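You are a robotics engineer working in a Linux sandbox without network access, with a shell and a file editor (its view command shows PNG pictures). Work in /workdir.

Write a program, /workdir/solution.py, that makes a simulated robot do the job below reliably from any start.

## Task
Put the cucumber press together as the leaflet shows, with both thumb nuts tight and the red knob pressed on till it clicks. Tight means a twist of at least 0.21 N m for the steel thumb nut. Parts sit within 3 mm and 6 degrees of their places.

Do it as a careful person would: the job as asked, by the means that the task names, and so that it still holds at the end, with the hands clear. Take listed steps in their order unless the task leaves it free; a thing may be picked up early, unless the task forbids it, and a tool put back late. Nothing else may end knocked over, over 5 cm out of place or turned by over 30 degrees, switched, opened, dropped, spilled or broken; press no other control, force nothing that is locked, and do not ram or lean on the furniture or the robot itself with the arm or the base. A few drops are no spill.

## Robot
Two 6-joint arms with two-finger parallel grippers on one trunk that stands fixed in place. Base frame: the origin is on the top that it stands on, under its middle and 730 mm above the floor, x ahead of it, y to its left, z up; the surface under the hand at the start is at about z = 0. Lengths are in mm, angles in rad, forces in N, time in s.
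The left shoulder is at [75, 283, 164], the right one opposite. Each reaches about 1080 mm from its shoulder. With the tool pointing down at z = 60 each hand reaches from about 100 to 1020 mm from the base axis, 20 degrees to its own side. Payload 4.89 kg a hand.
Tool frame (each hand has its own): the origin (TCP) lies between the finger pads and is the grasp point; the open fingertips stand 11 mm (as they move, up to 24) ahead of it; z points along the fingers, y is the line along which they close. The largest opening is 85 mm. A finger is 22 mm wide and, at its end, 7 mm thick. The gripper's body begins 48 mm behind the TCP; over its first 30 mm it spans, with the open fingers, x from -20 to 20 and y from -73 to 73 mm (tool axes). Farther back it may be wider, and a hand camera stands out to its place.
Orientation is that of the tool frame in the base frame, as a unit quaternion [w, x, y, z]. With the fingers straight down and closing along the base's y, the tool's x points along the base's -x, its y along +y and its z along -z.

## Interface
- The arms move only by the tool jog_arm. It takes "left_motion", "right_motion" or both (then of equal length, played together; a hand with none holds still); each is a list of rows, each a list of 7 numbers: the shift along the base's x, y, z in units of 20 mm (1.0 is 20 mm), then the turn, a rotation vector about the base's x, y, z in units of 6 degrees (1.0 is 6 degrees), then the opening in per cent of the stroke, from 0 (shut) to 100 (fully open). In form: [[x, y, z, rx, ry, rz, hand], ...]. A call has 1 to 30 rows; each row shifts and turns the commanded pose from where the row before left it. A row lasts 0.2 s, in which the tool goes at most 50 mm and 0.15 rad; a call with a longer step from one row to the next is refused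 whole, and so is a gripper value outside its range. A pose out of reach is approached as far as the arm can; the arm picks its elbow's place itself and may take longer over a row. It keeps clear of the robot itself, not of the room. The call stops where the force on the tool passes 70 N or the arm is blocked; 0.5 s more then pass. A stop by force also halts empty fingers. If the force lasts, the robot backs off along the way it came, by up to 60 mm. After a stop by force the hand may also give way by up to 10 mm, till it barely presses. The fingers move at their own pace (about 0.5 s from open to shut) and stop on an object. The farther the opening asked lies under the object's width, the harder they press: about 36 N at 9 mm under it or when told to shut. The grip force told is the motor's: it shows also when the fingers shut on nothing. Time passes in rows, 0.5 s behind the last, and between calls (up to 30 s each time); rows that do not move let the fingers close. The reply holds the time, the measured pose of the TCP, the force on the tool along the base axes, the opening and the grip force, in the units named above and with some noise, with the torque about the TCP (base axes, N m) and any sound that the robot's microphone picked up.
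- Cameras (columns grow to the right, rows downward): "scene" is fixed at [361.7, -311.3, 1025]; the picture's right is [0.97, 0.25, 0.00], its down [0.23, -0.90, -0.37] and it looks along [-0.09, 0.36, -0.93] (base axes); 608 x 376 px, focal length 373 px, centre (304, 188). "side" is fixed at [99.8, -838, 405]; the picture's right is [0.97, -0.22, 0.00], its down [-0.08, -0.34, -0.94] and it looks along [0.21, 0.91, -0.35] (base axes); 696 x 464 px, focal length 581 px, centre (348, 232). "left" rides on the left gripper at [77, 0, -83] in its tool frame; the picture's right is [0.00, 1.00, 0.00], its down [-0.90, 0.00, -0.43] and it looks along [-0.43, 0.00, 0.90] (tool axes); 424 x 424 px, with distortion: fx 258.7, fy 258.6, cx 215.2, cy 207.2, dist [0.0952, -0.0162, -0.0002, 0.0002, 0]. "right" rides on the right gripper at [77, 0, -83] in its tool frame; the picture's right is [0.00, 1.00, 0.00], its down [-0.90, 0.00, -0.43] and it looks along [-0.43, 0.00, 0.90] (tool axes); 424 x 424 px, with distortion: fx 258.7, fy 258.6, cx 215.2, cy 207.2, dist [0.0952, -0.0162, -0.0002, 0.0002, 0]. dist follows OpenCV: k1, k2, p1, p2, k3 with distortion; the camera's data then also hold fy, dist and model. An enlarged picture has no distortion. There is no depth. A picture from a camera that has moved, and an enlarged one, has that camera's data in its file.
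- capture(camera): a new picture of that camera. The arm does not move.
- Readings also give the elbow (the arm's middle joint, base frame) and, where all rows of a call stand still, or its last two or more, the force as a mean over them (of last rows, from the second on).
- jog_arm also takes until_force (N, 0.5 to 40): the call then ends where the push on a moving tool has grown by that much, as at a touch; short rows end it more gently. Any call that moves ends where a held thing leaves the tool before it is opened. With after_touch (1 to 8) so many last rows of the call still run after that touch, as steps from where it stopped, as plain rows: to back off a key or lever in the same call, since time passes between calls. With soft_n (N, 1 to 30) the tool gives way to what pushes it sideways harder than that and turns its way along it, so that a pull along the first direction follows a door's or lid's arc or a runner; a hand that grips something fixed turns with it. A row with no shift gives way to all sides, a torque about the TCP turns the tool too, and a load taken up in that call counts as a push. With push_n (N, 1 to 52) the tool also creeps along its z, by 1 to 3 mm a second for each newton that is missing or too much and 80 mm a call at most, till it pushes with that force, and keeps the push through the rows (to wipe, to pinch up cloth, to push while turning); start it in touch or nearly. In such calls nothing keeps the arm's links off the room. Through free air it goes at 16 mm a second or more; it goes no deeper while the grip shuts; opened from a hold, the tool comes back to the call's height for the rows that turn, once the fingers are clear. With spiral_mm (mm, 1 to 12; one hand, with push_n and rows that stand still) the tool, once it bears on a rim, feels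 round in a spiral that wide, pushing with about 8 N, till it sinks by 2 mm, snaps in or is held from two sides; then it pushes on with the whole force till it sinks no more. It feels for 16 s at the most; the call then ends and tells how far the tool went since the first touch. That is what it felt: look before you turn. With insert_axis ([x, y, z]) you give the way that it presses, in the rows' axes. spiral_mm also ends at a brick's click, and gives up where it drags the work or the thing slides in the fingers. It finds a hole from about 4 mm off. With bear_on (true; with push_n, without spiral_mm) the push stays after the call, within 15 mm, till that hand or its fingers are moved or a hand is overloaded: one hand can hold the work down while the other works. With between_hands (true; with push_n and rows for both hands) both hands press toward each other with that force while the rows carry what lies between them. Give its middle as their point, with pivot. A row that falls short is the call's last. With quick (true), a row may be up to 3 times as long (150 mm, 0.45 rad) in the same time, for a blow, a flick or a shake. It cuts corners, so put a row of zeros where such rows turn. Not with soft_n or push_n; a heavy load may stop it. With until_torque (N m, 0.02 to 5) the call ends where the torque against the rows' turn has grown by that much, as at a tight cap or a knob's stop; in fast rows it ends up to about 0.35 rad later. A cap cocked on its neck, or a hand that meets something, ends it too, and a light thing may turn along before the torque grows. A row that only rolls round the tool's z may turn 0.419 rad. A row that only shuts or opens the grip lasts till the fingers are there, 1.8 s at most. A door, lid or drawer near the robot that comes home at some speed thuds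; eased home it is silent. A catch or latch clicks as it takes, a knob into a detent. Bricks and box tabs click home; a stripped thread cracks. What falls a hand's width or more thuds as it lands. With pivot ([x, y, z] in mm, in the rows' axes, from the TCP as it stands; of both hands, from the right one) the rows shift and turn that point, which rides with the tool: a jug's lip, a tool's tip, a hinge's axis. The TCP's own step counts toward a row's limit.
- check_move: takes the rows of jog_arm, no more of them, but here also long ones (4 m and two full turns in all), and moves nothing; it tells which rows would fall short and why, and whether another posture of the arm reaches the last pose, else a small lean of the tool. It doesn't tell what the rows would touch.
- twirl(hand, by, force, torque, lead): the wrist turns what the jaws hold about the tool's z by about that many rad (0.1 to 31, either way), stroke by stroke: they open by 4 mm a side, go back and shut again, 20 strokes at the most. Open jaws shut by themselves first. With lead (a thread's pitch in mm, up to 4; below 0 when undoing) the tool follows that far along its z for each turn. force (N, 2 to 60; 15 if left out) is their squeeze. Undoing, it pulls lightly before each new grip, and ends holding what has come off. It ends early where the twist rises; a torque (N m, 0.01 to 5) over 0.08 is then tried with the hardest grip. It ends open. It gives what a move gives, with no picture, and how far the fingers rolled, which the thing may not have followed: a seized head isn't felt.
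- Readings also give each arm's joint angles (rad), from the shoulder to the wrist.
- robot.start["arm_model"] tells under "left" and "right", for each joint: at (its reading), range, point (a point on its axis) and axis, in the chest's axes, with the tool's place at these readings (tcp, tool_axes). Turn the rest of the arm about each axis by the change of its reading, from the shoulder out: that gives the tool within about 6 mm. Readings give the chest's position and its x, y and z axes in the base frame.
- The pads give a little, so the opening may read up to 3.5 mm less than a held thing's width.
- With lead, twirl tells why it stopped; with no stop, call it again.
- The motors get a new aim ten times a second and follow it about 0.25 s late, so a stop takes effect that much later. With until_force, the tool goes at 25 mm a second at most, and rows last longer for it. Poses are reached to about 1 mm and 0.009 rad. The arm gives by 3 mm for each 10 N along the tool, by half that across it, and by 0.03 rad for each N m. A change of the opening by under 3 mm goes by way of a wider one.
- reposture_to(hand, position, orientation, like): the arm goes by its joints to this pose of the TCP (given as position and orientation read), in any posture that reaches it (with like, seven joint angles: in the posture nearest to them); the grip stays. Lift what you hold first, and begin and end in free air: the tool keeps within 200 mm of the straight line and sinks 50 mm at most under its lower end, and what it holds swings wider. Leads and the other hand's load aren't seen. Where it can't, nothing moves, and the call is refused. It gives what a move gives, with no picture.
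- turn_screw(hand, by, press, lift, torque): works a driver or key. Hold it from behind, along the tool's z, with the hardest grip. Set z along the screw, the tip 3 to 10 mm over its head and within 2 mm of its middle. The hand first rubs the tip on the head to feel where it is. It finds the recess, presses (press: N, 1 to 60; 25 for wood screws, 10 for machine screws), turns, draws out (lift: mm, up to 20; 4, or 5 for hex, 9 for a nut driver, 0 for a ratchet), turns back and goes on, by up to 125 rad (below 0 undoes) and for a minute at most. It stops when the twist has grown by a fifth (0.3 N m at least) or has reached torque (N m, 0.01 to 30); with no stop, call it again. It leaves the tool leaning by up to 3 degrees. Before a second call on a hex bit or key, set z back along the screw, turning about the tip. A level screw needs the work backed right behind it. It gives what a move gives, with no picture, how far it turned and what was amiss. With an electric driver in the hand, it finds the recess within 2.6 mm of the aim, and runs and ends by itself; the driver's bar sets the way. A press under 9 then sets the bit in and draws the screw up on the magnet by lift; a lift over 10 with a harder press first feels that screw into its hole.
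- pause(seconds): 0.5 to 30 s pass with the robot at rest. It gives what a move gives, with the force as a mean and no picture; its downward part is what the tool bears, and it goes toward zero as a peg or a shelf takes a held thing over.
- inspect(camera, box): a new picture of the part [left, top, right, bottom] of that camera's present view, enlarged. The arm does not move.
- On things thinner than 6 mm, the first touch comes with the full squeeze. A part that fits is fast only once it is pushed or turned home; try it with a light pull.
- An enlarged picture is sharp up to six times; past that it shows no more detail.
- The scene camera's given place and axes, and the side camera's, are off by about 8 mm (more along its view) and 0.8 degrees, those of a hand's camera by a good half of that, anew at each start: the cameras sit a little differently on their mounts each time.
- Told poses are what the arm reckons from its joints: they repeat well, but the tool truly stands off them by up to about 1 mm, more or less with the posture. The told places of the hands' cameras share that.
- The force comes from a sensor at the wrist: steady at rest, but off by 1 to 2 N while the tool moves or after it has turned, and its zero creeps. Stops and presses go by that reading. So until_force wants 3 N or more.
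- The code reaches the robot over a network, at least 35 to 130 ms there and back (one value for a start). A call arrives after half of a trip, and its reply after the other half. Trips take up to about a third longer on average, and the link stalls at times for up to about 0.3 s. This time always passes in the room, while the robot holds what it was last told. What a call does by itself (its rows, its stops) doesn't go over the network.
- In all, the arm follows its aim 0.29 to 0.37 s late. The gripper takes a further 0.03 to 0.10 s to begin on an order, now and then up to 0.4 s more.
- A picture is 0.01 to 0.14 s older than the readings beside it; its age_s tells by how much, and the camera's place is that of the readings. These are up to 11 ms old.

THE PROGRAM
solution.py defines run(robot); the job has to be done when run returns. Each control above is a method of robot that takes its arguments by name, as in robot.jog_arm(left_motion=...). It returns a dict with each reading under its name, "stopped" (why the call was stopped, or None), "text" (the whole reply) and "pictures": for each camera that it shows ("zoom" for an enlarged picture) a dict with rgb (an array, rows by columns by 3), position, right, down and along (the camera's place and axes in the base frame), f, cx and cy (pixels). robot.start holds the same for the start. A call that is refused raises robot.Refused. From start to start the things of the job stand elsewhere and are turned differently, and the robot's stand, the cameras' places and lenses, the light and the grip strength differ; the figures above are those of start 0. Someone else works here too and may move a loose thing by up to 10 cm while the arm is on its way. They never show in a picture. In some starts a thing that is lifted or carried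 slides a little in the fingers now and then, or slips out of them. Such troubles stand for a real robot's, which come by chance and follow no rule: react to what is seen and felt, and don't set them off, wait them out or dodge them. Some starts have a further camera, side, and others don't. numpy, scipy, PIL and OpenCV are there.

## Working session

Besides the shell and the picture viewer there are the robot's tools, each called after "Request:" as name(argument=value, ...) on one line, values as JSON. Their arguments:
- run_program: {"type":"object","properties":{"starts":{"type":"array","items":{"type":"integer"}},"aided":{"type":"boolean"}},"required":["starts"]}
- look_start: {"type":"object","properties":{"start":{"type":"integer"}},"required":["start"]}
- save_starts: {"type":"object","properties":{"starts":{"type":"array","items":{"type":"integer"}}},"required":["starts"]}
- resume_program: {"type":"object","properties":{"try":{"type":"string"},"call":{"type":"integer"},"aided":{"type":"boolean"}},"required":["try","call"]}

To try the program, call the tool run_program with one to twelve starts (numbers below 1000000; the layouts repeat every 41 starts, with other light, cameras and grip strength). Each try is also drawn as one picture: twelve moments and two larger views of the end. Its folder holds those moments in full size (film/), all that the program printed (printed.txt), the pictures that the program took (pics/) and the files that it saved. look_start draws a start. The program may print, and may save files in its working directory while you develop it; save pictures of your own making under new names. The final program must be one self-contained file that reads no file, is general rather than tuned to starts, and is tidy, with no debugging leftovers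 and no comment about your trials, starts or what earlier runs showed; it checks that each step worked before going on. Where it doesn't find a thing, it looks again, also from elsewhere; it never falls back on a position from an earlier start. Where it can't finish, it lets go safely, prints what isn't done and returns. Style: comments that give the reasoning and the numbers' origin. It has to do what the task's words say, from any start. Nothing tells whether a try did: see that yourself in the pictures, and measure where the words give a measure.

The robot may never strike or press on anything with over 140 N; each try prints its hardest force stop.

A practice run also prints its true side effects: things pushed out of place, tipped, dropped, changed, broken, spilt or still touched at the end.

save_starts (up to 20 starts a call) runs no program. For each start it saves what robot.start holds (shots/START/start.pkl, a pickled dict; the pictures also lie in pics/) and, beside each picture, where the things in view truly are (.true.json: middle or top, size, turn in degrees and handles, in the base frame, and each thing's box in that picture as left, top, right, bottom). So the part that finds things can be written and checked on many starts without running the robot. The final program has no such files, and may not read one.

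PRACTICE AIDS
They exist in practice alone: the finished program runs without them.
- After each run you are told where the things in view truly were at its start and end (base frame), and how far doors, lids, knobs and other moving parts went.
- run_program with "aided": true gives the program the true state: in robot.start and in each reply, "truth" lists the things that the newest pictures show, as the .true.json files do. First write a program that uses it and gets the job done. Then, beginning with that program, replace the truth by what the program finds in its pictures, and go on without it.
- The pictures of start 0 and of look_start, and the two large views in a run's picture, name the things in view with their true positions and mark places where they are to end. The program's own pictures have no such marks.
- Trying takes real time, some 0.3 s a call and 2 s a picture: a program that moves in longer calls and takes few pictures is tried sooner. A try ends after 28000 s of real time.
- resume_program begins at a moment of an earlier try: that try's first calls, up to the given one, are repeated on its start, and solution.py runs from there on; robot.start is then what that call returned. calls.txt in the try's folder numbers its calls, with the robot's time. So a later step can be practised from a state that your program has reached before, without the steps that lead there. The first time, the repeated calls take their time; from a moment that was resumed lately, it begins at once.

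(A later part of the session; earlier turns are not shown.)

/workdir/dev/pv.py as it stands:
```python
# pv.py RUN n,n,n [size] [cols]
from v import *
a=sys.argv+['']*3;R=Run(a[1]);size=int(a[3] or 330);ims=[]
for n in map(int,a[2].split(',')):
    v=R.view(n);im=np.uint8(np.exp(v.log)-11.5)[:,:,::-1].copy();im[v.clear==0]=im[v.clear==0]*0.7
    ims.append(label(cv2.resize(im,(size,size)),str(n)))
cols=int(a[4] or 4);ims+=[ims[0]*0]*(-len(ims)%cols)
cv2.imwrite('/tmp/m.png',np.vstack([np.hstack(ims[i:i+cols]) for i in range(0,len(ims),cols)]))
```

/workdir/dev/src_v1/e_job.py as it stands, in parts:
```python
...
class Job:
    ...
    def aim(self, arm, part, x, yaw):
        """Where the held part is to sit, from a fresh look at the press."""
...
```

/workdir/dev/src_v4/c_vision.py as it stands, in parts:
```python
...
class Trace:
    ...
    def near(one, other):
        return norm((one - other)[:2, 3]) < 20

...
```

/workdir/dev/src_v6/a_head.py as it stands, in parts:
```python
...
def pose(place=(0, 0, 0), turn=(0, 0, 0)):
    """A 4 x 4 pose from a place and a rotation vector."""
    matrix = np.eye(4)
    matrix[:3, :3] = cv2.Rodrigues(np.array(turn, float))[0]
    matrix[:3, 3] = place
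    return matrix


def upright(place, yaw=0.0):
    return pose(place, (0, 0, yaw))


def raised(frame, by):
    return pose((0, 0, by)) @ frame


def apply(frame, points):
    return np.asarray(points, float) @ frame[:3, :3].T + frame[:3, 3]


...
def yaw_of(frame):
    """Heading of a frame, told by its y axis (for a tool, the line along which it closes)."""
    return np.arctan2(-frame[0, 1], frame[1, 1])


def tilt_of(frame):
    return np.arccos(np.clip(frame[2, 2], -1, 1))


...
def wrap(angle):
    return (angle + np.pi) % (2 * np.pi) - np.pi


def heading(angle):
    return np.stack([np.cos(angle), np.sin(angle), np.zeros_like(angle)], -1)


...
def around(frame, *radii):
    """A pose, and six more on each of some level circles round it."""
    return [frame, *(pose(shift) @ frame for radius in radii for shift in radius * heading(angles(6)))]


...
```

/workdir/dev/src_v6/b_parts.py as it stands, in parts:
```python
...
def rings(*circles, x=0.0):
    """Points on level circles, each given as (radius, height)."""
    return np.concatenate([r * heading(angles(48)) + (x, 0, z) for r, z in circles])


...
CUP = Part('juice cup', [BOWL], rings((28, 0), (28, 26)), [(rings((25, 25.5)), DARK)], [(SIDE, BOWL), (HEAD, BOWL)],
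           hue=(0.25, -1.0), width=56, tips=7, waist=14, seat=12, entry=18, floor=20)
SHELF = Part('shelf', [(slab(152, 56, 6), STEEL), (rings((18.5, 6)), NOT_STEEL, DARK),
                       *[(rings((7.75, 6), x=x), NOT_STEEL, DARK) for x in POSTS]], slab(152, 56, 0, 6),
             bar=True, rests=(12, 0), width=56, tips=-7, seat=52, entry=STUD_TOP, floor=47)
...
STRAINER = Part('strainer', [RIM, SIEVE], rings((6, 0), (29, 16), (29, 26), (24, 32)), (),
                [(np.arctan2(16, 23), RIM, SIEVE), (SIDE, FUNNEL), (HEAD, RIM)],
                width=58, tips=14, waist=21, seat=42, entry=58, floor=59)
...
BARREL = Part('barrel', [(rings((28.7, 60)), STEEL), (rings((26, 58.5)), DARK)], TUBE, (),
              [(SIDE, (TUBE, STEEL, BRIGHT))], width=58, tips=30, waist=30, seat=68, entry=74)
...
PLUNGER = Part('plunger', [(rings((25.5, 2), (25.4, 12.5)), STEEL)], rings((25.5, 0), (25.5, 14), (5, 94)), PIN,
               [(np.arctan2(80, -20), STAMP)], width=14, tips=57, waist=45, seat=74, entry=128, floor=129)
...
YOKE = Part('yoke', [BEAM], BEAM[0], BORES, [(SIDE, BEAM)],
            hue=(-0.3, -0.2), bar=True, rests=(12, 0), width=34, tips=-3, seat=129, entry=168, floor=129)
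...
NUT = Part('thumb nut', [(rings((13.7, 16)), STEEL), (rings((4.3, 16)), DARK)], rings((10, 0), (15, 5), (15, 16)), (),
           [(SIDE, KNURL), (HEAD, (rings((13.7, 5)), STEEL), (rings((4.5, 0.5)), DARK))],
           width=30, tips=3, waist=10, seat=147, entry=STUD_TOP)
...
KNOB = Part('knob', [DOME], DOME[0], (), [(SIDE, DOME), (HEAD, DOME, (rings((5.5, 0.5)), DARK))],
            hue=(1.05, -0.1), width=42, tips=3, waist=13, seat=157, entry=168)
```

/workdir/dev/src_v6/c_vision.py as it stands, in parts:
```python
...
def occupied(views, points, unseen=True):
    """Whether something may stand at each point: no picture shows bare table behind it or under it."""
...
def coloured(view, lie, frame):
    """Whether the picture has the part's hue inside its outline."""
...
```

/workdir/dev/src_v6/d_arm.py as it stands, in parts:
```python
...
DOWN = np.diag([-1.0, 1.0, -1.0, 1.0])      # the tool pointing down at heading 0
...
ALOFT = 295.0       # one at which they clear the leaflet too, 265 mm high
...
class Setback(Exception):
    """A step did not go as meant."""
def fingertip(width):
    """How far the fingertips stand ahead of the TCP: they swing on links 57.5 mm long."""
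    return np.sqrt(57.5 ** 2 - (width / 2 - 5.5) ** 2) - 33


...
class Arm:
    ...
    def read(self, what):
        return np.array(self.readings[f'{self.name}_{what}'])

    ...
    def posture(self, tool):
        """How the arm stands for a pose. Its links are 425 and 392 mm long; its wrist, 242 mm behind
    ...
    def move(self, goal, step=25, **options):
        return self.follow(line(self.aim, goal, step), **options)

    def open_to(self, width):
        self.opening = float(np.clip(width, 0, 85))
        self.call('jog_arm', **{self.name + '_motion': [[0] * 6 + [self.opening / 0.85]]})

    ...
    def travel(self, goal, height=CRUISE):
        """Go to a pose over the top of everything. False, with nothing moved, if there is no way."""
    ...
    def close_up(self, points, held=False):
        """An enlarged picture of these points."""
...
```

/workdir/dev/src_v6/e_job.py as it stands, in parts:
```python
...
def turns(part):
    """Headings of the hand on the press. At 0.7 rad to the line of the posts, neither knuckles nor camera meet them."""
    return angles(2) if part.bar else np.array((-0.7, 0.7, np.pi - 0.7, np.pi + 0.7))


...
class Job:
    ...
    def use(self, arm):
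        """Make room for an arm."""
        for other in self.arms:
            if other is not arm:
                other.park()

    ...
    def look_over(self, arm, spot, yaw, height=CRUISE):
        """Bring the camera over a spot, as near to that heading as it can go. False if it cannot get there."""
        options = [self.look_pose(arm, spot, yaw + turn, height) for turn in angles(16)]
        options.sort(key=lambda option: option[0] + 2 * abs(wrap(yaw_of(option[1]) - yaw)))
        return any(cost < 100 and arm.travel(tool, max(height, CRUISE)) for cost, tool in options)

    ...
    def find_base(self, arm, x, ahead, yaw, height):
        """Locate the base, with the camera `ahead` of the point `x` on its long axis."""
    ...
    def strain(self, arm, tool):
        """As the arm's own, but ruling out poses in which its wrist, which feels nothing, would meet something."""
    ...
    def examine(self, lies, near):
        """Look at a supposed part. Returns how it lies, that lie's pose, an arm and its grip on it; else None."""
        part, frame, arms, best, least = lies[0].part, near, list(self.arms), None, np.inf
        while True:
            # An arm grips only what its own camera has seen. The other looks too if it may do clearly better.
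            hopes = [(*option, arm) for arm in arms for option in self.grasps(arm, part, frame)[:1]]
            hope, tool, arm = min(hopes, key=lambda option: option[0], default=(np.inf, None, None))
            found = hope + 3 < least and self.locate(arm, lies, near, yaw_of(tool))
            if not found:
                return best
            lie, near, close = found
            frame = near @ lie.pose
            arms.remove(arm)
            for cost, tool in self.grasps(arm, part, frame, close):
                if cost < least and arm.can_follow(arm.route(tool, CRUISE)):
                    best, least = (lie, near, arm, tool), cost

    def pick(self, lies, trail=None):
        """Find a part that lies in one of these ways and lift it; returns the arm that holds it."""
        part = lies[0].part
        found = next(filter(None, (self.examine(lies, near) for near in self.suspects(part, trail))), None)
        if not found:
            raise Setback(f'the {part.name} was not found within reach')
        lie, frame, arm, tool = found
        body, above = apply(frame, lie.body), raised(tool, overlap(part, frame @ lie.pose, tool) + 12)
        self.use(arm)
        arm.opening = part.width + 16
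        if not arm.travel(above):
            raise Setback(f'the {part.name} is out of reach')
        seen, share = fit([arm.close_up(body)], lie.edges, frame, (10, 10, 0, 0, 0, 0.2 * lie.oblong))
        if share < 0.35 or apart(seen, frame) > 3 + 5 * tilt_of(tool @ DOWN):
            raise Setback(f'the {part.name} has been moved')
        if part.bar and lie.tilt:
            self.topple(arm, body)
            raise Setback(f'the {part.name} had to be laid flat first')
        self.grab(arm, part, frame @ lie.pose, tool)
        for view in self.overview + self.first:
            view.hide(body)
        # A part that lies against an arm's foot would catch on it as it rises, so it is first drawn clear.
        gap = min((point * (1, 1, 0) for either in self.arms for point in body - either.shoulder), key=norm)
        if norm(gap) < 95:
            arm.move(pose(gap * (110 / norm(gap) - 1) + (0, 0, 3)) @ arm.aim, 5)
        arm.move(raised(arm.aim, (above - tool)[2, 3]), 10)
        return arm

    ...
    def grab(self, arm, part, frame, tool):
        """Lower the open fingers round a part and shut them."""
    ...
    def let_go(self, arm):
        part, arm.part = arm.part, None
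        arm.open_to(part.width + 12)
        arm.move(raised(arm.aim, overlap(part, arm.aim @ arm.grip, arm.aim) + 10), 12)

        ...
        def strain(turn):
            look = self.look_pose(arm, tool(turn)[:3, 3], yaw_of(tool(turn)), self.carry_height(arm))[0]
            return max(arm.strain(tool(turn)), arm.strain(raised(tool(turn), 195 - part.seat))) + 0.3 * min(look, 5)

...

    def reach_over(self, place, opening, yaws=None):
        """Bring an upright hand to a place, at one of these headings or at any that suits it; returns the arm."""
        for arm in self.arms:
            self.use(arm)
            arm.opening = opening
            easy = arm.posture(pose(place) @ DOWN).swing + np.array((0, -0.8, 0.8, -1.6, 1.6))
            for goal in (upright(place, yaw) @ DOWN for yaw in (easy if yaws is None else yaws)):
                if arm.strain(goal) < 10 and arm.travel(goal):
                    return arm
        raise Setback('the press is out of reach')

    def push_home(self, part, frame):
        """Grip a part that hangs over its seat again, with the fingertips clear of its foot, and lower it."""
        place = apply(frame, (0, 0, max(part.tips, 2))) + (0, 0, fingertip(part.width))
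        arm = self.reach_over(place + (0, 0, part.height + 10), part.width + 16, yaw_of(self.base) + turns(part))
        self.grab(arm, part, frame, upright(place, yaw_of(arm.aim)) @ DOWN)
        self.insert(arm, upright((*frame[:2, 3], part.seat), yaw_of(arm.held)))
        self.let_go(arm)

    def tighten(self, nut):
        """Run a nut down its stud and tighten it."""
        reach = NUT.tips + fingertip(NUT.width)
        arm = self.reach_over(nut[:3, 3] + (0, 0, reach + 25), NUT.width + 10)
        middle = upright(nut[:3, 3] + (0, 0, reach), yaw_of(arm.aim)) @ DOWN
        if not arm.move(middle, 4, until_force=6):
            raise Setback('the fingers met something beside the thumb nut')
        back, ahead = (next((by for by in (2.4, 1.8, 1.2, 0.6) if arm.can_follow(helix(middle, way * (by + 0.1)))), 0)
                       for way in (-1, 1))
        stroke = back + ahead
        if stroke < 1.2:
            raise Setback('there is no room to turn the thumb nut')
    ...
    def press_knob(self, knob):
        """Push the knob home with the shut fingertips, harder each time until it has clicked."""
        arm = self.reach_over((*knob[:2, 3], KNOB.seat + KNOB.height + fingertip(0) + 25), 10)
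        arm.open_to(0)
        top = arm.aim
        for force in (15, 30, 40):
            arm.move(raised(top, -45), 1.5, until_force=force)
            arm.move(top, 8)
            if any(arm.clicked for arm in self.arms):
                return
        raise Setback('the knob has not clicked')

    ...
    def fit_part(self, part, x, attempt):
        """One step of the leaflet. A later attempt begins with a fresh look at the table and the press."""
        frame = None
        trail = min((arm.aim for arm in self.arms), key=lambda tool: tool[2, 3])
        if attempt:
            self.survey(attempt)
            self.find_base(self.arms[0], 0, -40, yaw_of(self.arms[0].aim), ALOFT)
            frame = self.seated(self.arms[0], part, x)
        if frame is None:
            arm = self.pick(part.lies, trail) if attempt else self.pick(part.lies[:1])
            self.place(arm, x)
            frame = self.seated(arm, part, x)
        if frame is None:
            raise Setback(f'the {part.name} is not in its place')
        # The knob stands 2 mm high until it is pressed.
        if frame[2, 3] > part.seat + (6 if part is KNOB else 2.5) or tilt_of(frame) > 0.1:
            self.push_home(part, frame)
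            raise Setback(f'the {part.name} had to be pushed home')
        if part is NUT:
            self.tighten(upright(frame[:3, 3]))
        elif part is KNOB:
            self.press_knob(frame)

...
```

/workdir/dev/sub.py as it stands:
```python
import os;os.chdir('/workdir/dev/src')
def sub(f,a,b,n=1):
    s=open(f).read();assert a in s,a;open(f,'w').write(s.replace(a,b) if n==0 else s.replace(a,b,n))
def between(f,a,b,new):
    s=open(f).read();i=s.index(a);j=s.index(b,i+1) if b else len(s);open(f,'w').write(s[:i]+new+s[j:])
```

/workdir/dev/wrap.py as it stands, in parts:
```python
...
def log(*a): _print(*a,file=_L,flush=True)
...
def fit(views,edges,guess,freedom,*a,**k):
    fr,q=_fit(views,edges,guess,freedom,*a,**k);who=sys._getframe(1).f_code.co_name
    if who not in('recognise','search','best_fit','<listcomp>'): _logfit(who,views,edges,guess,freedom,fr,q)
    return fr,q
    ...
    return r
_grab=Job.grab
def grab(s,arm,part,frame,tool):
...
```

```bash
cd /workdir/dev; cat > e.py <<'E'
import sys;sys.path.insert(0,'/workdir/dev')
from sub import *
f='e_job.py'
between(f,'    def reach_over(','    def tighten(','''    def perched(self, part, x):
        """The pose of a part that has fallen onto the press and hangs somewhere over its seat; else None."""
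        arm, freedom = self.arms[0], (10, 10, 10, 0.3, 0.3, 0.2 * part.bar)
        levels = [self.base @ pose((x, 0, z)) for z in np.arange(part.seat - 4, part.entry + 8, 8)]
        room, yaw = np.concatenate([apply(level, 1.2 * part.body) for level in levels]), yaw_of(arm.aim)
        self.use(arm)
        views = [arm.close_up(room) for aside in (0, 140)
                 if self.look_over(arm, levels[0][:3, 3] - aside * heading(yaw), yaw, ALOFT)]
        roughs = [fit(views, part.edges, guess, freedom, (12, 8, 4))[0] for level in levels for guess in around(level, 12)]
        fits = [fit(views, part.close_edges, rough, freedom, (4, 2, 1.5)) for rough in roughs]
        return next((frame for frame, share in sorted(fits, key=lambda result: -result[1])
                     if share > 0.7 and frame[2, 3] > part.seat - 10 and coloured(views[0], part.lies[0], frame)), None)

    def reach_over(self, frame, opening, yaws=None):
        """Bring a hand to a pose's middle, along its axis, at one of these headings or any that suits; returns the arm."""
        for arm in self.arms:
            self.use(arm)
            arm.opening = opening
            easy = arm.posture(frame @ DOWN).swing + np.array((0, -0.8, 0.8, -1.6, 1.6))
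            for goal in (frame @ upright((0, 0, 0), yaw) @ DOWN for yaw in (easy if yaws is None else yaws)):
                if arm.strain(goal) < 10 and arm.travel(goal):
                    return arm
        raise Setback('the press is out of reach')

    def regrip(self, part, frame):
        """Grip a part that hangs on the press, square to it and with the fingertips clear of its foot."""
        reach, above = max(part.tips, 2) + fingertip(part.width), part.height - part.tips + 12
        arm = self.reach_over(raised(frame @ pose((0, 0, reach)), above), part.width + 20, turns(part))
        self.grab(arm, part, frame, raised(arm.aim, -above))
        return arm

    def take_off(self, part, x):
        """Lift a part off the press, onto which it has fallen; returns the arm that holds it."""
        frame = self.perched(part, x)
        if frame is None:
            raise Setback(f'the {part.name} was not found within reach')
        arm = self.regrip(part, frame)
        if not arm.move(raised(arm.aim, part.entry + 15 - apply(frame, part.body)[:, 2].min()), 3, until_force=10):
            self.let_go(arm)
            raise Setback(f'the {part.name} is caught on the press')
        return arm

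''')
sub(f,"arm = self.reach_over(nut[:3, 3] + (0, 0, reach + 25), NUT.width + 10)","arm = self.reach_over(raised(nut, reach + 25), NUT.width + 10)")
sub(f,"arm = self.reach_over((*knob[:2, 3], KNOB.seat + KNOB.height + fingertip(0) + 25), 10)","arm = self.reach_over(pose((*knob[:2, 3], KNOB.seat + KNOB.height + fingertip(0) + 25)), 10)")
sub(f,"""            self.push_home(part, frame)
""","""            arm = self.regrip(part, frame)
            self.insert(arm, upright((*frame[:2, 3], part.seat), yaw_of(arm.held)))
            self.let_go(arm)
""")
sub(f,"""            arm = self.pick(part.lies, trail) if attempt else self.pick(part.lies[:1])
""","""            arm = (self.pick(part.lies, trail) if attempt else self.pick(part.lies[:1])) or self.take_off(part, x)
""")
sub(f,"self.find_base(self.arms[0], 0, -40, yaw_of(self.arms[0].aim), ALOFT)","self.find_base(self.arms[0], 0, (0, -40, -130)[attempt % 3], yaw_of(self.arms[0].aim), ALOFT)")
sub(f,'''        """Find a part that lies in one of these ways and lift it; returns the arm that holds it."""''','''        """Find a part that lies on the table in one of these ways and lift it. Returns the arm that holds it, if any."""''')
sub(f,"""        if not found:
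            raise Setback(f'the {part.name} was not found within reach')
        lie,""","""        if not found:
            return None
        lie,""")
sub(f,"""        part, frame, arms, best, least = lies[0].part, near, list(self.arms), None, np.inf
""","""        part, frame, arms, best, least = lies[0].part, near, list(self.arms), None, np.inf
        # What has stood there from the start has not fallen, and may be some other thing that looks like a fallen part.
        if occupied(self.first, near[:3, 3] + rings((6, 0)), False).all():
            lies = lies[:1]
""")
E
python3 e.py; cat > sab2.py <<'E'
# practice only: let each part fall once just over the press
import zlib
_insert=Job.insert;_done=set();_MAXP=30
def insert(s,arm,seat):
    part=arm.part;key=(part.name,len(s.steps))
    if key in _done or part not in _WHICH: return _insert(s,arm,seat)
    _done.add(key);rng=np.random.default_rng(zlib.crc32(str((arm.robot.start['right_position'],key)).encode()))
    arm.move(pose(rng.uniform(3,9)*heading(rng.uniform(0,7))+(0,0,rng.uniform(0,25)))@arm.aim@pose(turn=(0,rng.normal()*.1,rng.normal()*.04)))
    arm.part=None;arm.open_to(part.width+14)
    raise Setback('DROP '+part.name)
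Job.insert=insert
_WHICH=(CUP,SHELF,STRAINER,BARREL,PLUNGER,YOKE,NUT,KNOB)
_fp=Job.fit_part
def fit_part(s,part,x,attempt):
    if attempt>4: raise SystemError('dev abort')
    return _fp(s,part,x,attempt)
Job.fit_part=fit_part
_p0=_print
def _print(*a,**k):
    if not k and len(a)>1:
        t=' '.join(map(str,a))
        for u,v in(('Setback: ',''),('the ',''),('has to be stood up and gripped anew','UP'),('was not found within reach','LOST'),('thumb ',''),('juice ',''),(' out of hand','')): t=t.replace(u,v)
        return _p0(t,end=' ')
    _p0(*a,**k)
E
python3 - <<'E'
s=open('/workdir/dev/wrap.py').read()
if '_per=' not in s:
    s=s.replace("_grab=Job.grab","""_per=Job.perched
def perched(s,part,x):
    t0=time.process_time();r=_per(s,part,x);ns=sorted(_S['views'])[-2:];key={'strainer':'funnel'}.get(part.name,part.name.split()[-1])
    T=[(t['centre'],t.get('tilt')) for t in _S['truth'].get(ns[0]) or [] if t['name'].endswith(key)]
    log('   PERCH',part.name,ns,r is not None and (apply(r,(0,0,part.height/2)).round(1),round(np.degrees(tilt_of(r)))),'TRUE',T,'%.0fs'%(time.process_time()-t0))
    _S.setdefault('perch',[]).append(dict(name=part.name,x=x,base=s.base,views=ns,mount=s.arms[0].camera.mount,true=T));return r
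Job.perched=perched
_grab=Job.grab""")
    open('/workdir/dev/wrap.py','w').write(s)
E
cd /workdir; python3 dev/build.py dev/wrap.py dev/sab2.py; python3 -c "import solution"
```

```text
1554 lines
```

Request:
run_program(starts=[80,84,88,93,96,98], aided=true)

```text
start 80: the program ran to its end; ended at 2039 s after 1317 calls; force stops 0; side effects: none; picture: runs/035_start80/film.png
truly, at the start (base frame, mm): press base middle [160.0, -95.0, 76.0], turned 69.0 degrees; juice cup middle [184.0, 147.0, 13.0], turned 13.0 degrees; press shelf middle [367.0, 196.0, 15.0], turned 1.0 degrees; strainer funnel middle [399.0, -40.0, 16.0], turned -5.0 degrees; press barrel middle [376.0, -305.0, 30.0], turned -58.0 degrees; press plunger middle [443.0, -200.0, 47.0], turned -76.0 degrees; press yoke middle [365.0, 279.0, 17.0], turned 1.0 degrees; steel thumb nut middle [376.0, -148.0, 8.0], turned -33.0 degrees; steel thumb nut middle [427.0, -443.0, 8.0], turned 31.0 degrees; palm knob middle [348.0, -467.0, 13.0], turned 153.0 degrees; cucumber press leaflet middle [617.0, -53.0, 133.0], turned -92.0 degrees; cell cap middle [465.0, -565.0, 13.0], turned -90.0 degrees; strainer rest middle [365.0, 70.0, 9.0], turned -90.0 degrees; cell cap middle [390.0, -565.0, 13.0], turned -90.0 degrees; bar rest middle [366.0, 234.0, 6.0], turned 1.0 degrees; round cell middle [320.0, -565.0, 25.0], turned -90.0 degrees
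truly, at the end (base frame, mm): press base middle [160.0, -95.0, 76.0], turned 68.0 degrees; juice cup middle [160.0, -95.0, 25.0], turned -20.0 degrees; press shelf middle [160.0, -95.0, 55.0], turned 68.0 degrees; strainer funnel middle [160.0, -94.0, 58.0], turned -57.0 degrees; press barrel middle [160.0, -94.0, 98.0], turned 32.0 degrees; press plunger middle [160.0, -95.0, 121.0], turned -82.0 degrees; press yoke middle [160.0, -95.0, 134.0], turned -112.0 degrees; steel thumb nut middle [138.0, -151.0, 147.0], turned 83.0 degrees; steel thumb nut middle [183.0, -39.0, 147.0], turned -135.0 degrees; palm knob middle [161.0, -94.0, 171.0], turned 44.0 degrees; strainer rest middle [365.0, 70.0, 9.0], turned -90.0 degrees
[102] DROP cup. [155] DROP shelf. [254] DROP strainer. [305] DROP barrel. [348] barrel UP. [391] barrel has been moved. [479] DROP plunger. [541] DROP yoke. [664] DROP nut. [712] nut UP. [761] nut UP. [948] DROP nut. [1007] nut UP. [1188] DROP knob. [1240] knob UP. END

start 84: the program ran to its end; ended at 1073 s after 654 calls; force stops 0; side effects: none; picture: runs/035_start84/film.png
truly, at the start (base frame, mm): press base middle [371.0, -49.0, 76.0], turned -151.0 degrees; juice cup middle [288.0, 113.0, 13.0], turned -80.0 degrees; press shelf middle [349.0, 229.0, 15.0], turned -15.0 degrees; strainer funnel middle [189.0, 60.0, 16.0], turned 59.0 degrees; press barrel middle [345.0, -195.0, 30.0], turned -8.0 degrees; press plunger middle [500.0, -339.0, 47.0], turned -177.0 degrees; press yoke middle [370.0, 309.0, 17.0], turned -15.0 degrees; steel thumb nut middle [184.0, -147.0, 8.0], turned -153.0 degrees; steel thumb nut middle [466.0, -187.0, 8.0], turned -40.0 degrees; palm knob middle [248.0, -284.0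, 13.0], turned -43.0 degrees; cucumber press leaflet middle [608.0, -21.0, 133.0], turned -89.0 degrees; bar rest middle [359.0, 265.0, 6.0], turned -15.0 degrees; strainer rest middle [365.0, 120.0, 9.0], turned -90.0 degrees; cell cap middle [465.0, -515.0, 13.0], turned -90.0 degrees; cell cap middle [390.0, -515.0, 13.0], turned -90.0 degrees
truly, at the end (base frame, mm): press base middle [371.0, -49.0, 76.0], turned -151.0 degrees; juice cup middle [371.0, -48.0, 25.0], turned -31.0 degrees; press shelf middle [370.0, -48.0, 55.0], turned -151.0 degrees; strainer funnel middle [370.0, -48.0, 58.0], turned 87.0 degrees; press barrel middle [370.0, -48.0, 98.0], turned 48.0 degrees; press plunger middle [369.0, -47.0, 121.0], turned -17.0 degrees; press yoke middle [159.0, 209.0, 5.0], turned -120.0 degrees; steel thumb nut middle [184.0, -147.0, 8.0], turned -153.0 degrees; steel thumb nut middle [467.0, -189.0, 8.0], turned -40.0 degrees; palm knob middle [248.0, -284.0, 13.0], turned -43.0 degrees; bar rest middle [358.0, 265.0, 6.0], turned -15.0 degrees; strainer rest middle [365.0, 120.0, 9.0], turned -90.0 degrees
[102] DROP cup. [155] DROP shelf. [275] DROP strainer. [326] DROP barrel. [456] DROP plunger. [508] DROP yoke. [555] fingers met something beside yoke. [597] yoke UP. [600] yoke slipped. [643] yoke UP. abort

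start 88: the program ran to its end; ended at 920 s after 520 calls; force stops 0; side effects: none; picture: runs/035_start88/film.png
truly, at the start (base frame, mm): press base middle [240.0, -50.0, 76.0], turned -90.0 degrees; juice cup middle [61.0, -98.0, 13.0], turned 12.0 degrees; press shelf middle [168.0, 221.0, 15.0], turned -16.0 degrees; strainer funnel middle [372.0, 30.0, 16.0], turned -53.0 degrees; press barrel middle [448.0, -304.0, 30.0], turned -164.0 degrees; press plunger middle [190.0, -457.0, 47.0], turned -79.0 degrees; press yoke middle [191.0, 300.0, 17.0], turned -16.0 degrees; steel thumb nut middle [300.0, -183.0, 8.0], turned -39.0 degrees; steel thumb nut middle [387.0, -135.0, 8.0], turned -129.0 degrees; palm knob middle [403.0, -58.0, 13.0], turned -148.0 degrees; cucumber press leaflet middle [564.0, 25.0, 133.0], turned -88.0 degrees; second left window handle middle [729.0, -414.0, 647.0], turned to 0.0 degrees (shut 0.0, open 90.0); cell cap middle [415.0, -515.0, 13.0], turned -90.0 degrees; strainer rest middle [315.0, 120.0, 9.0], turned -90.0 degrees; cell cap middle [340.0, -515.0, 13.0], turned -90.0 degrees
truly, at the end (base frame, mm): press base middle [240.0, -50.0, 76.0], turned -90.0 degrees; juice cup middle [241.0, -50.0, 25.0], turned -86.0 degrees; press shelf middle [240.0, -49.0, 55.0], turned 90.0 degrees; strainer funnel middle [233.0, -50.0, 70.0], turned -82.0 degrees; press barrel middle [448.0, -304.0, 30.0], turned -164.0 degrees; press plunger middle [190.0, -457.0, 47.0], turned -79.0 degrees; press yoke middle [191.0, 300.0, 17.0], turned -16.0 degrees; steel thumb nut middle [300.0, -183.0, 8.0], turned -39.0 degrees; steel thumb nut middle [387.0, -135.0, 8.0], turned -129.0 degrees; palm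 knob middle [403.0, -58.0, 13.0], turned -148.0 degrees; strainer rest middle [315.0, 120.0, 9.0], turned -90.0 degrees; bar rest middle [179.0, 257.0, 6.0], turned -16.0 degrees; cucumber press leaflet middle [564.0, 25.0, 133.0], turned -88.0 degrees
truly, parts that move: second left window handle turns from 0 (shut) to 90 (open) degrees: 0 at the start, 0 to 0 on the way, 0 at the end
[103] DROP cup. [156] DROP shelf. [253] DROP strainer. [342] strainer LOST. [394] strainer LOST. [434] strainer LOST. [520] strainer LOST. abort

start 93: the program ran to its end; ended at 1961 s after 1299 calls; force stops 0; side effects: cp knob on the floor; picture: runs/035_start93/film.png
truly, at the start (base frame, mm): press base middle [190.0, -58.0, 76.0], turned -136.0 degrees; juice cup middle [443.0, -20.0, 13.0], turned 161.0 degrees; press shelf middle [229.0, 185.0, 15.0], turned 22.0 degrees; strainer funnel middle [402.0, -135.0, 16.0], turned -162.0 degrees; press barrel middle [457.0, -432.0, 30.0], turned -66.0 degrees; press plunger middle [353.0, -37.0, 47.0], turned 129.0 degrees; press yoke middle [198.0, 262.0, 17.0], turned 22.0 degrees; steel thumb nut middle [387.0, -368.0, 8.0], turned -88.0 degrees; steel thumb nut middle [265.0, -415.0, 8.0], turned -162.0 degrees; palm knob middle [267.0, -265.0, 13.0], turned 113.0 degrees; cucumber press leaflet middle [614.0, -100.0, 133.0], turned -90.0 degrees; cell cap middle [465.0, -565.0, 13.0], turned -90.0 degrees; cell cap middle [390.0, -565.0, 13.0], turned -90.0 degrees; strainer rest middle [365.0, 70.0, 9.0], turned -90.0 degrees; gear cover middle [380.0, -655.0, 17.0], turned -180.0 degrees; cover rest middle [380.0, -655.0, 6.0], turned 0.0 degrees
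truly, at the end (base frame, mm): press base middle [190.0, -58.0, 76.0], turned -137.0 degrees; juice cup middle [190.0, -58.0, 25.0], turned -153.0 degrees; press shelf middle [190.0, -59.0, 55.0], turned -137.0 degrees; strainer funnel middle [189.0, -58.0, 58.0], turned -84.0 degrees; press barrel middle [188.0, -58.0, 98.0], turned 15.0 degrees; press plunger middle [189.0, -58.0, 121.0], turned 143.0 degrees; press yoke middle [190.0, -58.0, 134.0], turned 42.0 degrees; steel thumb nut middle [146.0, -99.0, 147.0], turned 108.0 degrees; steel thumb nut middle [234.0, -18.0, 147.0], turned 112.0 degrees; palm knob middle [-117.0, -1533.0, -709.0], turned 100.0 degrees; strainer rest middle [365.0, 70.0, 9.0], turned -90.0 degrees; bar rest middle [215.0, 220.0, 6.0], turned 22.0 degrees
[102] DROP cup. [156] DROP shelf. [268] DROP strainer. [319] DROP barrel. [376] barrel has been moved. [483] DROP plunger. [535] DROP yoke. [586] DROP nut. [643] nut UP. [695] nut UP. [881] DROP nut. [927] nut UP. [1105] DROP knob. [1170] knob LOST. [1203] base is not to be seen. [1247] knob LOST. [1299] knob LOST. abort

start 96: the program ran to its end; ended at 1773 s after 1093 calls; force stops 0; side effects: none; picture: runs/035_start96/film.png
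truly, at the start (base frame, mm): press base middle [158.0, -34.0, 76.0], turned 18.0 degrees; juice cup middle [171.0, 101.0, 13.0], turned 88.0 degrees; press shelf middle [365.0, 237.0, 15.0], turned 12.0 degrees; strainer funnel middle [351.0, 3.0, 16.0], turned -6.0 degrees; press barrel middle [276.0, -341.0, 30.0], turned -85.0 degrees; press plunger middle [432.0, -359.0, 47.0], turned -112.0 degrees; press yoke middle [348.0, 318.0, 17.0], turned 12.0 degrees; steel thumb nut middle [383.0, -120.0, 8.0], turned -30.0 degrees; steel thumb nut middle [311.0, -230.0, 8.0], turned -171.0 degrees; palm knob middle [243.0, -177.0, 13.0], turned 38.0 degrees; bar rest middle [358.0, 274.0, 6.0], turned 12.0 degrees; cucumber press leaflet middle [557.0, -75.0, 133.0], turned -91.0 degrees; strainer rest middle [315.0, 120.0, 9.0], turned -90.0 degrees; cell cap middle [415.0, -515.0, 13.0], turned -90.0 degrees; cell cap middle [340.0, -515.0, 13.0], turned -90.0 degrees
truly, at the end (base frame, mm): press base middle [154.0, -26.0, 76.0], turned 14.0 degrees; juice cup middle [154.0, -26.0, 25.0], turned 127.0 degrees; press shelf middle [154.0, -26.0, 55.0], turned 14.0 degrees; strainer funnel middle [154.0, -26.0, 58.0], turned 36.0 degrees; press barrel middle [154.0, -27.0, 98.0], turned 159.0 degrees; press plunger middle [155.0, -26.0, 121.0], turned 3.0 degrees; press yoke middle [154.0, -26.0, 134.0], turned 14.0 degrees; steel thumb nut middle [371.0, -181.0, 8.0], turned 75.0 degrees; steel thumb nut middle [311.0, -230.0, 8.0], turned -171.0 degrees; palm knob middle [243.0, -177.0, 13.0], turned 38.0 degrees; cucumber press leaflet middle [557.0, -75.0, 133.0], turned -91.0 degrees; strainer rest middle [315.0, 120.0, 9.0], turned -90.0 degrees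; cell cap middle [340.0, -515.0, 13.0], turned -90.0 degrees; cell cap middle [415.0, -515.0, 13.0], turned -90.0 degrees; round cell middle [270.0, -515.0, 25.0], turned -90.0 degrees
[102] DROP cup. [155] DROP shelf. [231] shelf is not between fingers. [303] shelf is caught on press. [366] shelf is caught on press. [487] DROP strainer. [541] DROP barrel. [647] DROP plunger. [699] DROP yoke. [815] base is not to be seen. [882] base is not to be seen. [949] base is not to be seen. [1016] base is not to be seen. [1083] base is not to be seen. abort

start 98: the program ran to its end; ended at 1111 s after 679 calls; force stops 1, the hardest at 70 N; side effects: none; picture: runs/035_start98/film.png
truly, at the start (base frame, mm): press base middle [253.0, 30.0, 76.0], turned -154.0 degrees; juice cup middle [281.0, 168.0, 13.0], turned -70.0 degrees; press shelf middle [358.0, 288.0, 15.0], turned -32.0 degrees; strainer funnel middle [413.0, 51.0, 18.0], turned -57.0 degrees; press barrel middle [253.0, -114.0, 30.0], turned -156.0 degrees; press plunger middle [344.0, -187.0, 47.0], turned 154.0 degrees; press yoke middle [402.0, 358.0, 17.0], turned -32.0 degrees; steel thumb nut middle [197.0, -276.0, 8.0], turned 20.0 degrees; steel thumb nut middle [188.0, -330.0, 8.0], turned -62.0 degrees; palm knob middle [290.0, -309.0, 13.0], turned 30.0 degrees; cucumber press leaflet middle [592.0, 43.0, 133.0], turned -91.0 degrees; strainer rest middle [413.0, 51.0, 9.0], turned -57.0 degrees; bar rest middle [378.0, 320.0, 6.0], turned -32.0 degrees; cell cap middle [465.0, -465.0, 13.0], turned -90.0 degrees
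truly, at the end (base frame, mm): press base middle [253.0, 30.0, 76.0], turned -154.0 degrees; juice cup middle [253.0, 29.0, 25.0], turned -141.0 degrees; press shelf middle [253.0, 31.0, 55.0], turned -154.0 degrees; strainer funnel middle [252.0, 31.0, 58.0], turned 22.0 degrees; press barrel middle [227.0, -254.0, 28.0], turned 12.0 degrees; press plunger middle [344.0, -187.0, 47.0], turned 154.0 degrees; press yoke middle [402.0, 358.0, 17.0], turned -32.0 degrees; steel thumb nut middle [190.0, -277.0, 8.0], turned 25.0 degrees; steel thumb nut middle [188.0, -330.0, 8.0], turned -62.0 degrees; palm knob middle [290.0, -309.0, 13.0], turned 30.0 degrees; strainer rest middle [413.0, 51.0, 9.0], turned -57.0 degrees; cucumber press leaflet middle [592.0, 43.0, 133.0], turned -91.0 degrees
[102] DROP cup. [155] DROP shelf. [245] DROP strainer. [287] strainer UP. [336] strainer UP. [431] DROP barrel. [496] barrel LOST. [556] right arm met something on its way. [620] barrel has been moved. [679] barrel LOST. abort
```

```bash
cd /workdir; for s in 80 84 88 93 96 98; do echo == $s; grep -h "PERCH" runs/035_start$s/log.txt | sed 's/array//; s/\.0//g; s/  */ /g' | cut -c1-150; done; echo; dev/L 035_start98 431 680 170 | grep -E "RECOG|NEW|PRINT|GRASP|force|FIT pick" | cut -c1-170
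```

```text
== 80
 PERCH shelf [195, 198] (([161.3, -95.8, 126.6]), 25) TRUE [([161, -96, 127], 25)] 17s
 PERCH yoke [599, 602] (([158.5, -94.2, 157.3]), 0) TRUE [([158, -94, 158], 0)] 6s
== 84
 PERCH shelf [216, 219] (([370.7, -46.7, 126.9]), 27) TRUE [([370, -47, 127], 27)] 17s
 PERCH barrel [399, 402] (([385.1, -41.1, 99.1]), 20) TRUE [([385, -41, 97], 20)] 2s
== 88
 PERCH strainer [339, 342] False TRUE [([233, -50, 70], 33)] 3s
 PERCH strainer [391, 394] False TRUE [([233, -50, 70], 33)] 3s
 PERCH strainer [431, 434] False TRUE [([233, -50, 70], 33)] 3s
 PERCH strainer [517, 520] False TRUE [([233, -50, 70], 33)] 3s
== 93
 PERCH shelf [209, 212] (([195.6, -59.6, 139. ]), 30) TRUE [([195, -60, 139], 30)] 17s
 PERCH barrel [426, 429] (([197.2, -39.9, 97.3]), 22) TRUE [([197, -40, 97], 23)] 2s
 PERCH knob [1167, 1170] False TRUE [([-117, -1533, -709], 90)] 1s
 PERCH knob [1244, 1247] False TRUE [([-117, -1533, -709], 90)] 1s
 PERCH knob [1296, 1299] False TRUE [([-117, -1533, -709], 90)] 1s
== 96
 PERCH shelf [221, 224] (([156.2, -34.7, 119.4]), 16) TRUE [([157, -35, 118], 16)] 17s
 PERCH shelf [289, 292] (([152.8, -24.8, 116.7]), 11) TRUE [([153, -26, 118], 12)] 17s
 PERCH shelf [353, 356] (([153. , -25.4, 118.1]), 12) TRUE [([153, -26, 118], 11)] 17s
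 PERCH shelf [428, 431] (([154.3, -25.2, 116.4]), 7) TRUE [([154, -26, 117], 7)] 16s
== 98
 PERCH barrel [493, 496] False TRUE [([227, -254, 28], 90)] 2s
 PERCH barrel [676, 679] False TRUE [([227, -254, 28], 90)] 2s

PRINT Setback: DROP barrel.
 NEW [array([ 364.,-551.]),array([ 12.,-306.]),array([ 223.,-258.]),array([415., 53.]),array([329.,302.]),array([342.,327.]),array([ 49.,504.])]
 RECOG barrel [462,459] [415. 53.] NONE TRUE strainer rest [413.0,51.0,9.0] tilt 0
 RECOG barrel [470,467] [ 223. -258.] NONE TRUE press barrel [227.0,-254.0,28.0] tilt 90
 RECOG barrel [478,475] [329. 302.] NONE TRUE bar rest [379.0,320.0,6.0] tilt 0
 RECOG barrel [484,481] [342. 327.] NONE TRUE bar rest [379.0,320.0,6.0] tilt 0
 RECOG barrel [490,487] [ 364. -551.] NONE TRUE gear cover [380.0,-555.0,17.0] tilt 0
PRINT Setback: the barrel was not found within reach.
 NEW [array([ 214.,-262.]),array([147., 25.]),array([414., 52.]),array([336.,314.]),array([ 94.,472.]),array([ 68.,479.])]
 RECOG barrel [523,520] [147. 25.] NONE TRUE strainer funnel [252.0,31.0,58.0] tilt 0
 RECOG barrel [529,526] [414. 52.] NONE TRUE strainer rest [413.0,51.0,9.0] tilt 0
 RECOG barrel [537,534] [ 214. -262.] NONE TRUE press barrel [227.0,-254.0,28.0] tilt 90
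 RECOG barrel [546,543] [336. 314.] NONE TRUE bar rest [379.0,320.0,6.0] tilt 0
 RECOG barrel [552,549] [250. 33.] tilt 5 q0.62 [254.8 31.2 38.8] TRUE strainer funnel [252.0,31.0,58.0] tilt 0
556 903s r travel<pick n17 [271.3,37.3,132.9] F [4.3,0.6,1.2] M [-0.12,0.3,-0.16] w 73.8 0.1 17 the force on the tool passed its limit at 70 N (the readings are from afte
PRINT Setback: the right arm met something on its way.
 NEW [array([ 221.,-259.]),array([415., 52.]),array([329.,302.]),array([345.,328.])]
 RECOG barrel [587,584] [415. 52.] NONE TRUE strainer rest [413.0,51.0,9.0] tilt 0
 RECOG barrel [593,590] [329. 302.] NONE TRUE bar rest [379.0,320.0,6.0] tilt 0
 RECOG barrel [599,596] [345. 328.] NONE TRUE bar rest [379.0,320.0,6.0] tilt 0
 RECOG barrel [607,604] [ 221. -259.] NONE TRUE press barrel [227.0,-254.0,28.0] tilt 90
 RECOG barrel [615,612] [251. 33.] tilt 3 q0.64 [253.4 31. 38.8] TRUE strainer funnel [252.0,31.0,58.0] tilt 0
 FIT pick BARREL [620] q0.33 [255.5 31.4 8.8] d [0.6 0.5 0. ] [-0. 0. -0.] ERR [ 27. 285.4 10.8] tilt 90/2.9
PRINT Setback: the barrel has been moved.
 NEW [array([ 364.,-548.]),array([ 13.,-305.]),array([ 223.,-257.]),array([415., 53.]),array([337.,317.]),array([ 49.,503.])]
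 RECOG barrel [651,648] [415. 53.] NONE TRUE strainer rest [413.0,51.0,9.0] tilt 0
 RECOG barrel [659,656] [ 223. -257.] NONE TRUE press barrel [227.0,-254.0,28.0] tilt 90
 RECOG barrel [667,664] [337. 317.] NONE TRUE bar rest [379.0,320.0,6.0] tilt 0
 RECOG barrel [673,670] [ 364. -548.] NONE TRUE gear cover [380.0,-555.0,17.0] tilt 0
PRINT Setback: the barrel was not found within reach.
```

```bash
cd /workdir; dev/L 035_start96 700 884 150 | grep -E "find_base|SEARCH base|PRINT|seated" | awk '!/FIT find_base/ || !(c++%2)' | cut -c1-140 | head -40; cd dev; python3 pv.py 035_start98 470,467,537,534 330 4; cp /tmp/m.png /tmp/a.png; python3 pv.py 035_start88 339,342,391,394 330 4;  python3 -c "
import cv2,numpy as np
cv2.imwrite('/tmp/m.png',np.vstack([cv2.imread('/tmp/a.png'),cv2.imread('/tmp/m.png')]))"
```

```text
715 1210s r travel<look_over<find_base n12 [154.1,11.4,294.6] F [1.3,-0.2,0.5] M [0.11,0.2,-0.02] w 85.1 0.0 
 FIT find_base BASE [716] q0.90 [154.2 -25.5 0. ] d [-0.1 0. 0. ] [0. 0. 0.2] ERR [0.2 0.5 0.5] tilt 0/0.0
718 1212s r travel<look_over<seated n6 [154.3,-58.0,225.1] F [1.2,-0.9,0.0] M [0.2,0.19,-0.02] w 85.1 0.1 
721 1215s r travel<look_over<seated n7 [153.5,51.6,224.8] F [1.4,-0.8,0.1] M [0.19,0.21,-0.03] w 85.1 0.1 
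 FIT seated YOKE [719,722] q0.40 [154. -25.1 129.1] d [0.3 0.2 0.1] [-0.1 0.8 -0.5] ERR [-25.9 124.9 129.1] tilt 180/0.8
754 1268s r travel<look_over<find_base n23 [131.5,65.0,295.3] F [0.3,-1.0,-1.7] M [0.21,0.05,-0.02] w 34.0 44.0 
 FIT find_base BASE [755] q0.94 [154.2 -25.6 0. ] d [ 0.4 -0.3 0. ] [ 0. 0. -0.1] ERR [0.2 0.4 0.5] tilt 0/0.0
775 1297s r travel<look_over<seated n5 [122.8,-33.6,223.9] F [0.1,-0.3,0.1] M [0.05,0.03,0.0] w 85.1 0.2 
778 1300s r travel<look_over<seated n7 [229.0,-7.3,225.0] F [-0.2,0.2,-0.4] M [-0.03,-0.02,-0.01] w 85.1 0.0 
 FIT seated YOKE [776,779] q0.84 [154.8 -25.9 128.2] d [ 0.3 -0.5 -0.8] [0.2 0.2 0.2] ERR [ 0.9 0.1 -0.8] tilt 180/0.3
799 1329s r travel<look_over<find_base n20 [141.9,22.3,224.5] F [0.6,-0.9,-1.2] M [0.16,0.08,-0.02] w 28.8 43.7 
 FIT find_base BASE [800] q0.79 [149.4 -26.6 0. ] d [-5.2 0.1 0. ] [0. 0. 0.3] ERR [-4.6 -0.6 0.5] tilt 0/0.0
 SEARCH base [803] [array([177.,-20., 0.]),array([207.,-13., 0.])] 0.9s
805 1337s r travel<look_over<find_base n13 [164.8,29.0,224.4] F [-0.1,-0.3,-1.1] M [0.08,-0.01,-0.02] w 28.8 43.2 
 FIT find_base BASE [806] q0.60 [177.3 -19.8 0. ] d [-0. 0.2 0. ] [0. 0. 1.2] ERR [23.3 6.2 0.5] tilt 0/0.0
808 1340s r travel<look_over<find_base n5 [193.9,36.0,224.8] F [-0.1,-0.3,-0.9] M [0.08,-0.01,-0.01] w 28.8 43.5 
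 FIT find_base BASE [809] q0.54 [210.1 -11.7 0. ] d [3.4 1. 0. ] [0. 0. 1.5] ERR [56.1 14.3 0.5] tilt 0/0.0
 SEARCH base [812] [array([140., 19., 0.])] 1.1s
814 1350s r travel<look_over<find_base n16 [127.3,68.6,224.7] F [0.6,-0.4,-0.8] M [0.1,0.08,-0.01] w 28.8 43.9 
 FIT find_base BASE [815] q0.17 [143.6 25.5 0. ] d [4.4 5.2 0. ] [ 0. 0. -1.5] ERR [-10.4 51.5 0.5] tilt 0/0.0
PRINT Setback: the base is not to be seen.
839 1390s r travel<look_over<find_base n12 [153.9,11.4,294.7] F [0.1,0.1,0.5] M [0.02,0.01,-0.02] w 84.9 0.1 
 FIT find_base BASE [840] q0.85 [154.1 -25.3 0. ] d [-0.3 0.2 0. ] [0. 0. 0.2] ERR [0.1 0.7 0.5] tilt 0/0.0
842 1393s r travel<look_over<seated n7 [95.1,-72.7,225.4] F [0.1,0.6,-0.3] M [-0.03,0.02,-0.02] w 84.9 0.1 
845 1396s r travel<look_over<seated n7 [95.2,37.2,224.7] F [-0.3,0.8,0.7] M [-0.09,-0.04,-0.03] w 84.9 0.1 
 FIT seated NUT [843,846] q0.38 [ 96.3 -40. 146.3] d [ 0.5 -0.3 -0.7] [ 0. 0. -0.] ERR [-214.7 190. 146.3] tilt 0/0.0
866 1428s r travel<look_over<find_base n17 [141.0,22.3,224.8] F [-0.3,0.8,-0.5] M [-0.13,-0.04,0.01] w 28.8 44.0 
 FIT find_base BASE [867] q0.83 [153.9 -25.5 0. ] d [-0.1 -0.1 0. ] [ 0. 0. -0.] ERR [-0.1 0.5 0.5] tilt 0/0.0
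 SEARCH base [870] [array([177.,-20., 0.]),array([207.,-14., 0.])] 0.9s
872 1437s r travel<look_over<find_base n13 [163.8,28.7,225.3] F [-1.1,0.4,-1.1] M [-0.09,-0.17,0.02] w 28.8 44.2 
 FIT find_base BASE [873] q0.60 [177.2 -19.9 0. ] d [-0. 0.3 0. ] [0. 0. 1.] ERR [23.2 6.1 0.5] tilt 0/0.0
875 1439s r travel<look_over<find_base n5 [193.8,35.5,224.7] F [-0.7,0.8,-1.6] M [-0.15,-0.11,0.0] w 28.8 43.8 
 FIT find_base BASE [876] q0.53 [213.3 -11. 0. ] d [6.3 1.2 0. ] [0. 0. 1.5] ERR [59.3 15. 0.5] tilt 0/0.0
 SEARCH base [879] [array([147., 21., 0.])] 1.1s
881 1449s r travel<look_over<find_base n16 [133.9,70.0,224.7] F [-0.9,1.3,-0.9] M [-0.21,-0.14,0.01] w 28.8 43.8 
 FIT find_base BASE [882] q0.17 [143.6 25.9 0. ] d [-2.3 5.3 0. ] [ 0. 0. -2.4] ERR [-10.4 51.9 0.5] tilt 0/0.0
PRINT Setback: the base is not to be seen.
```

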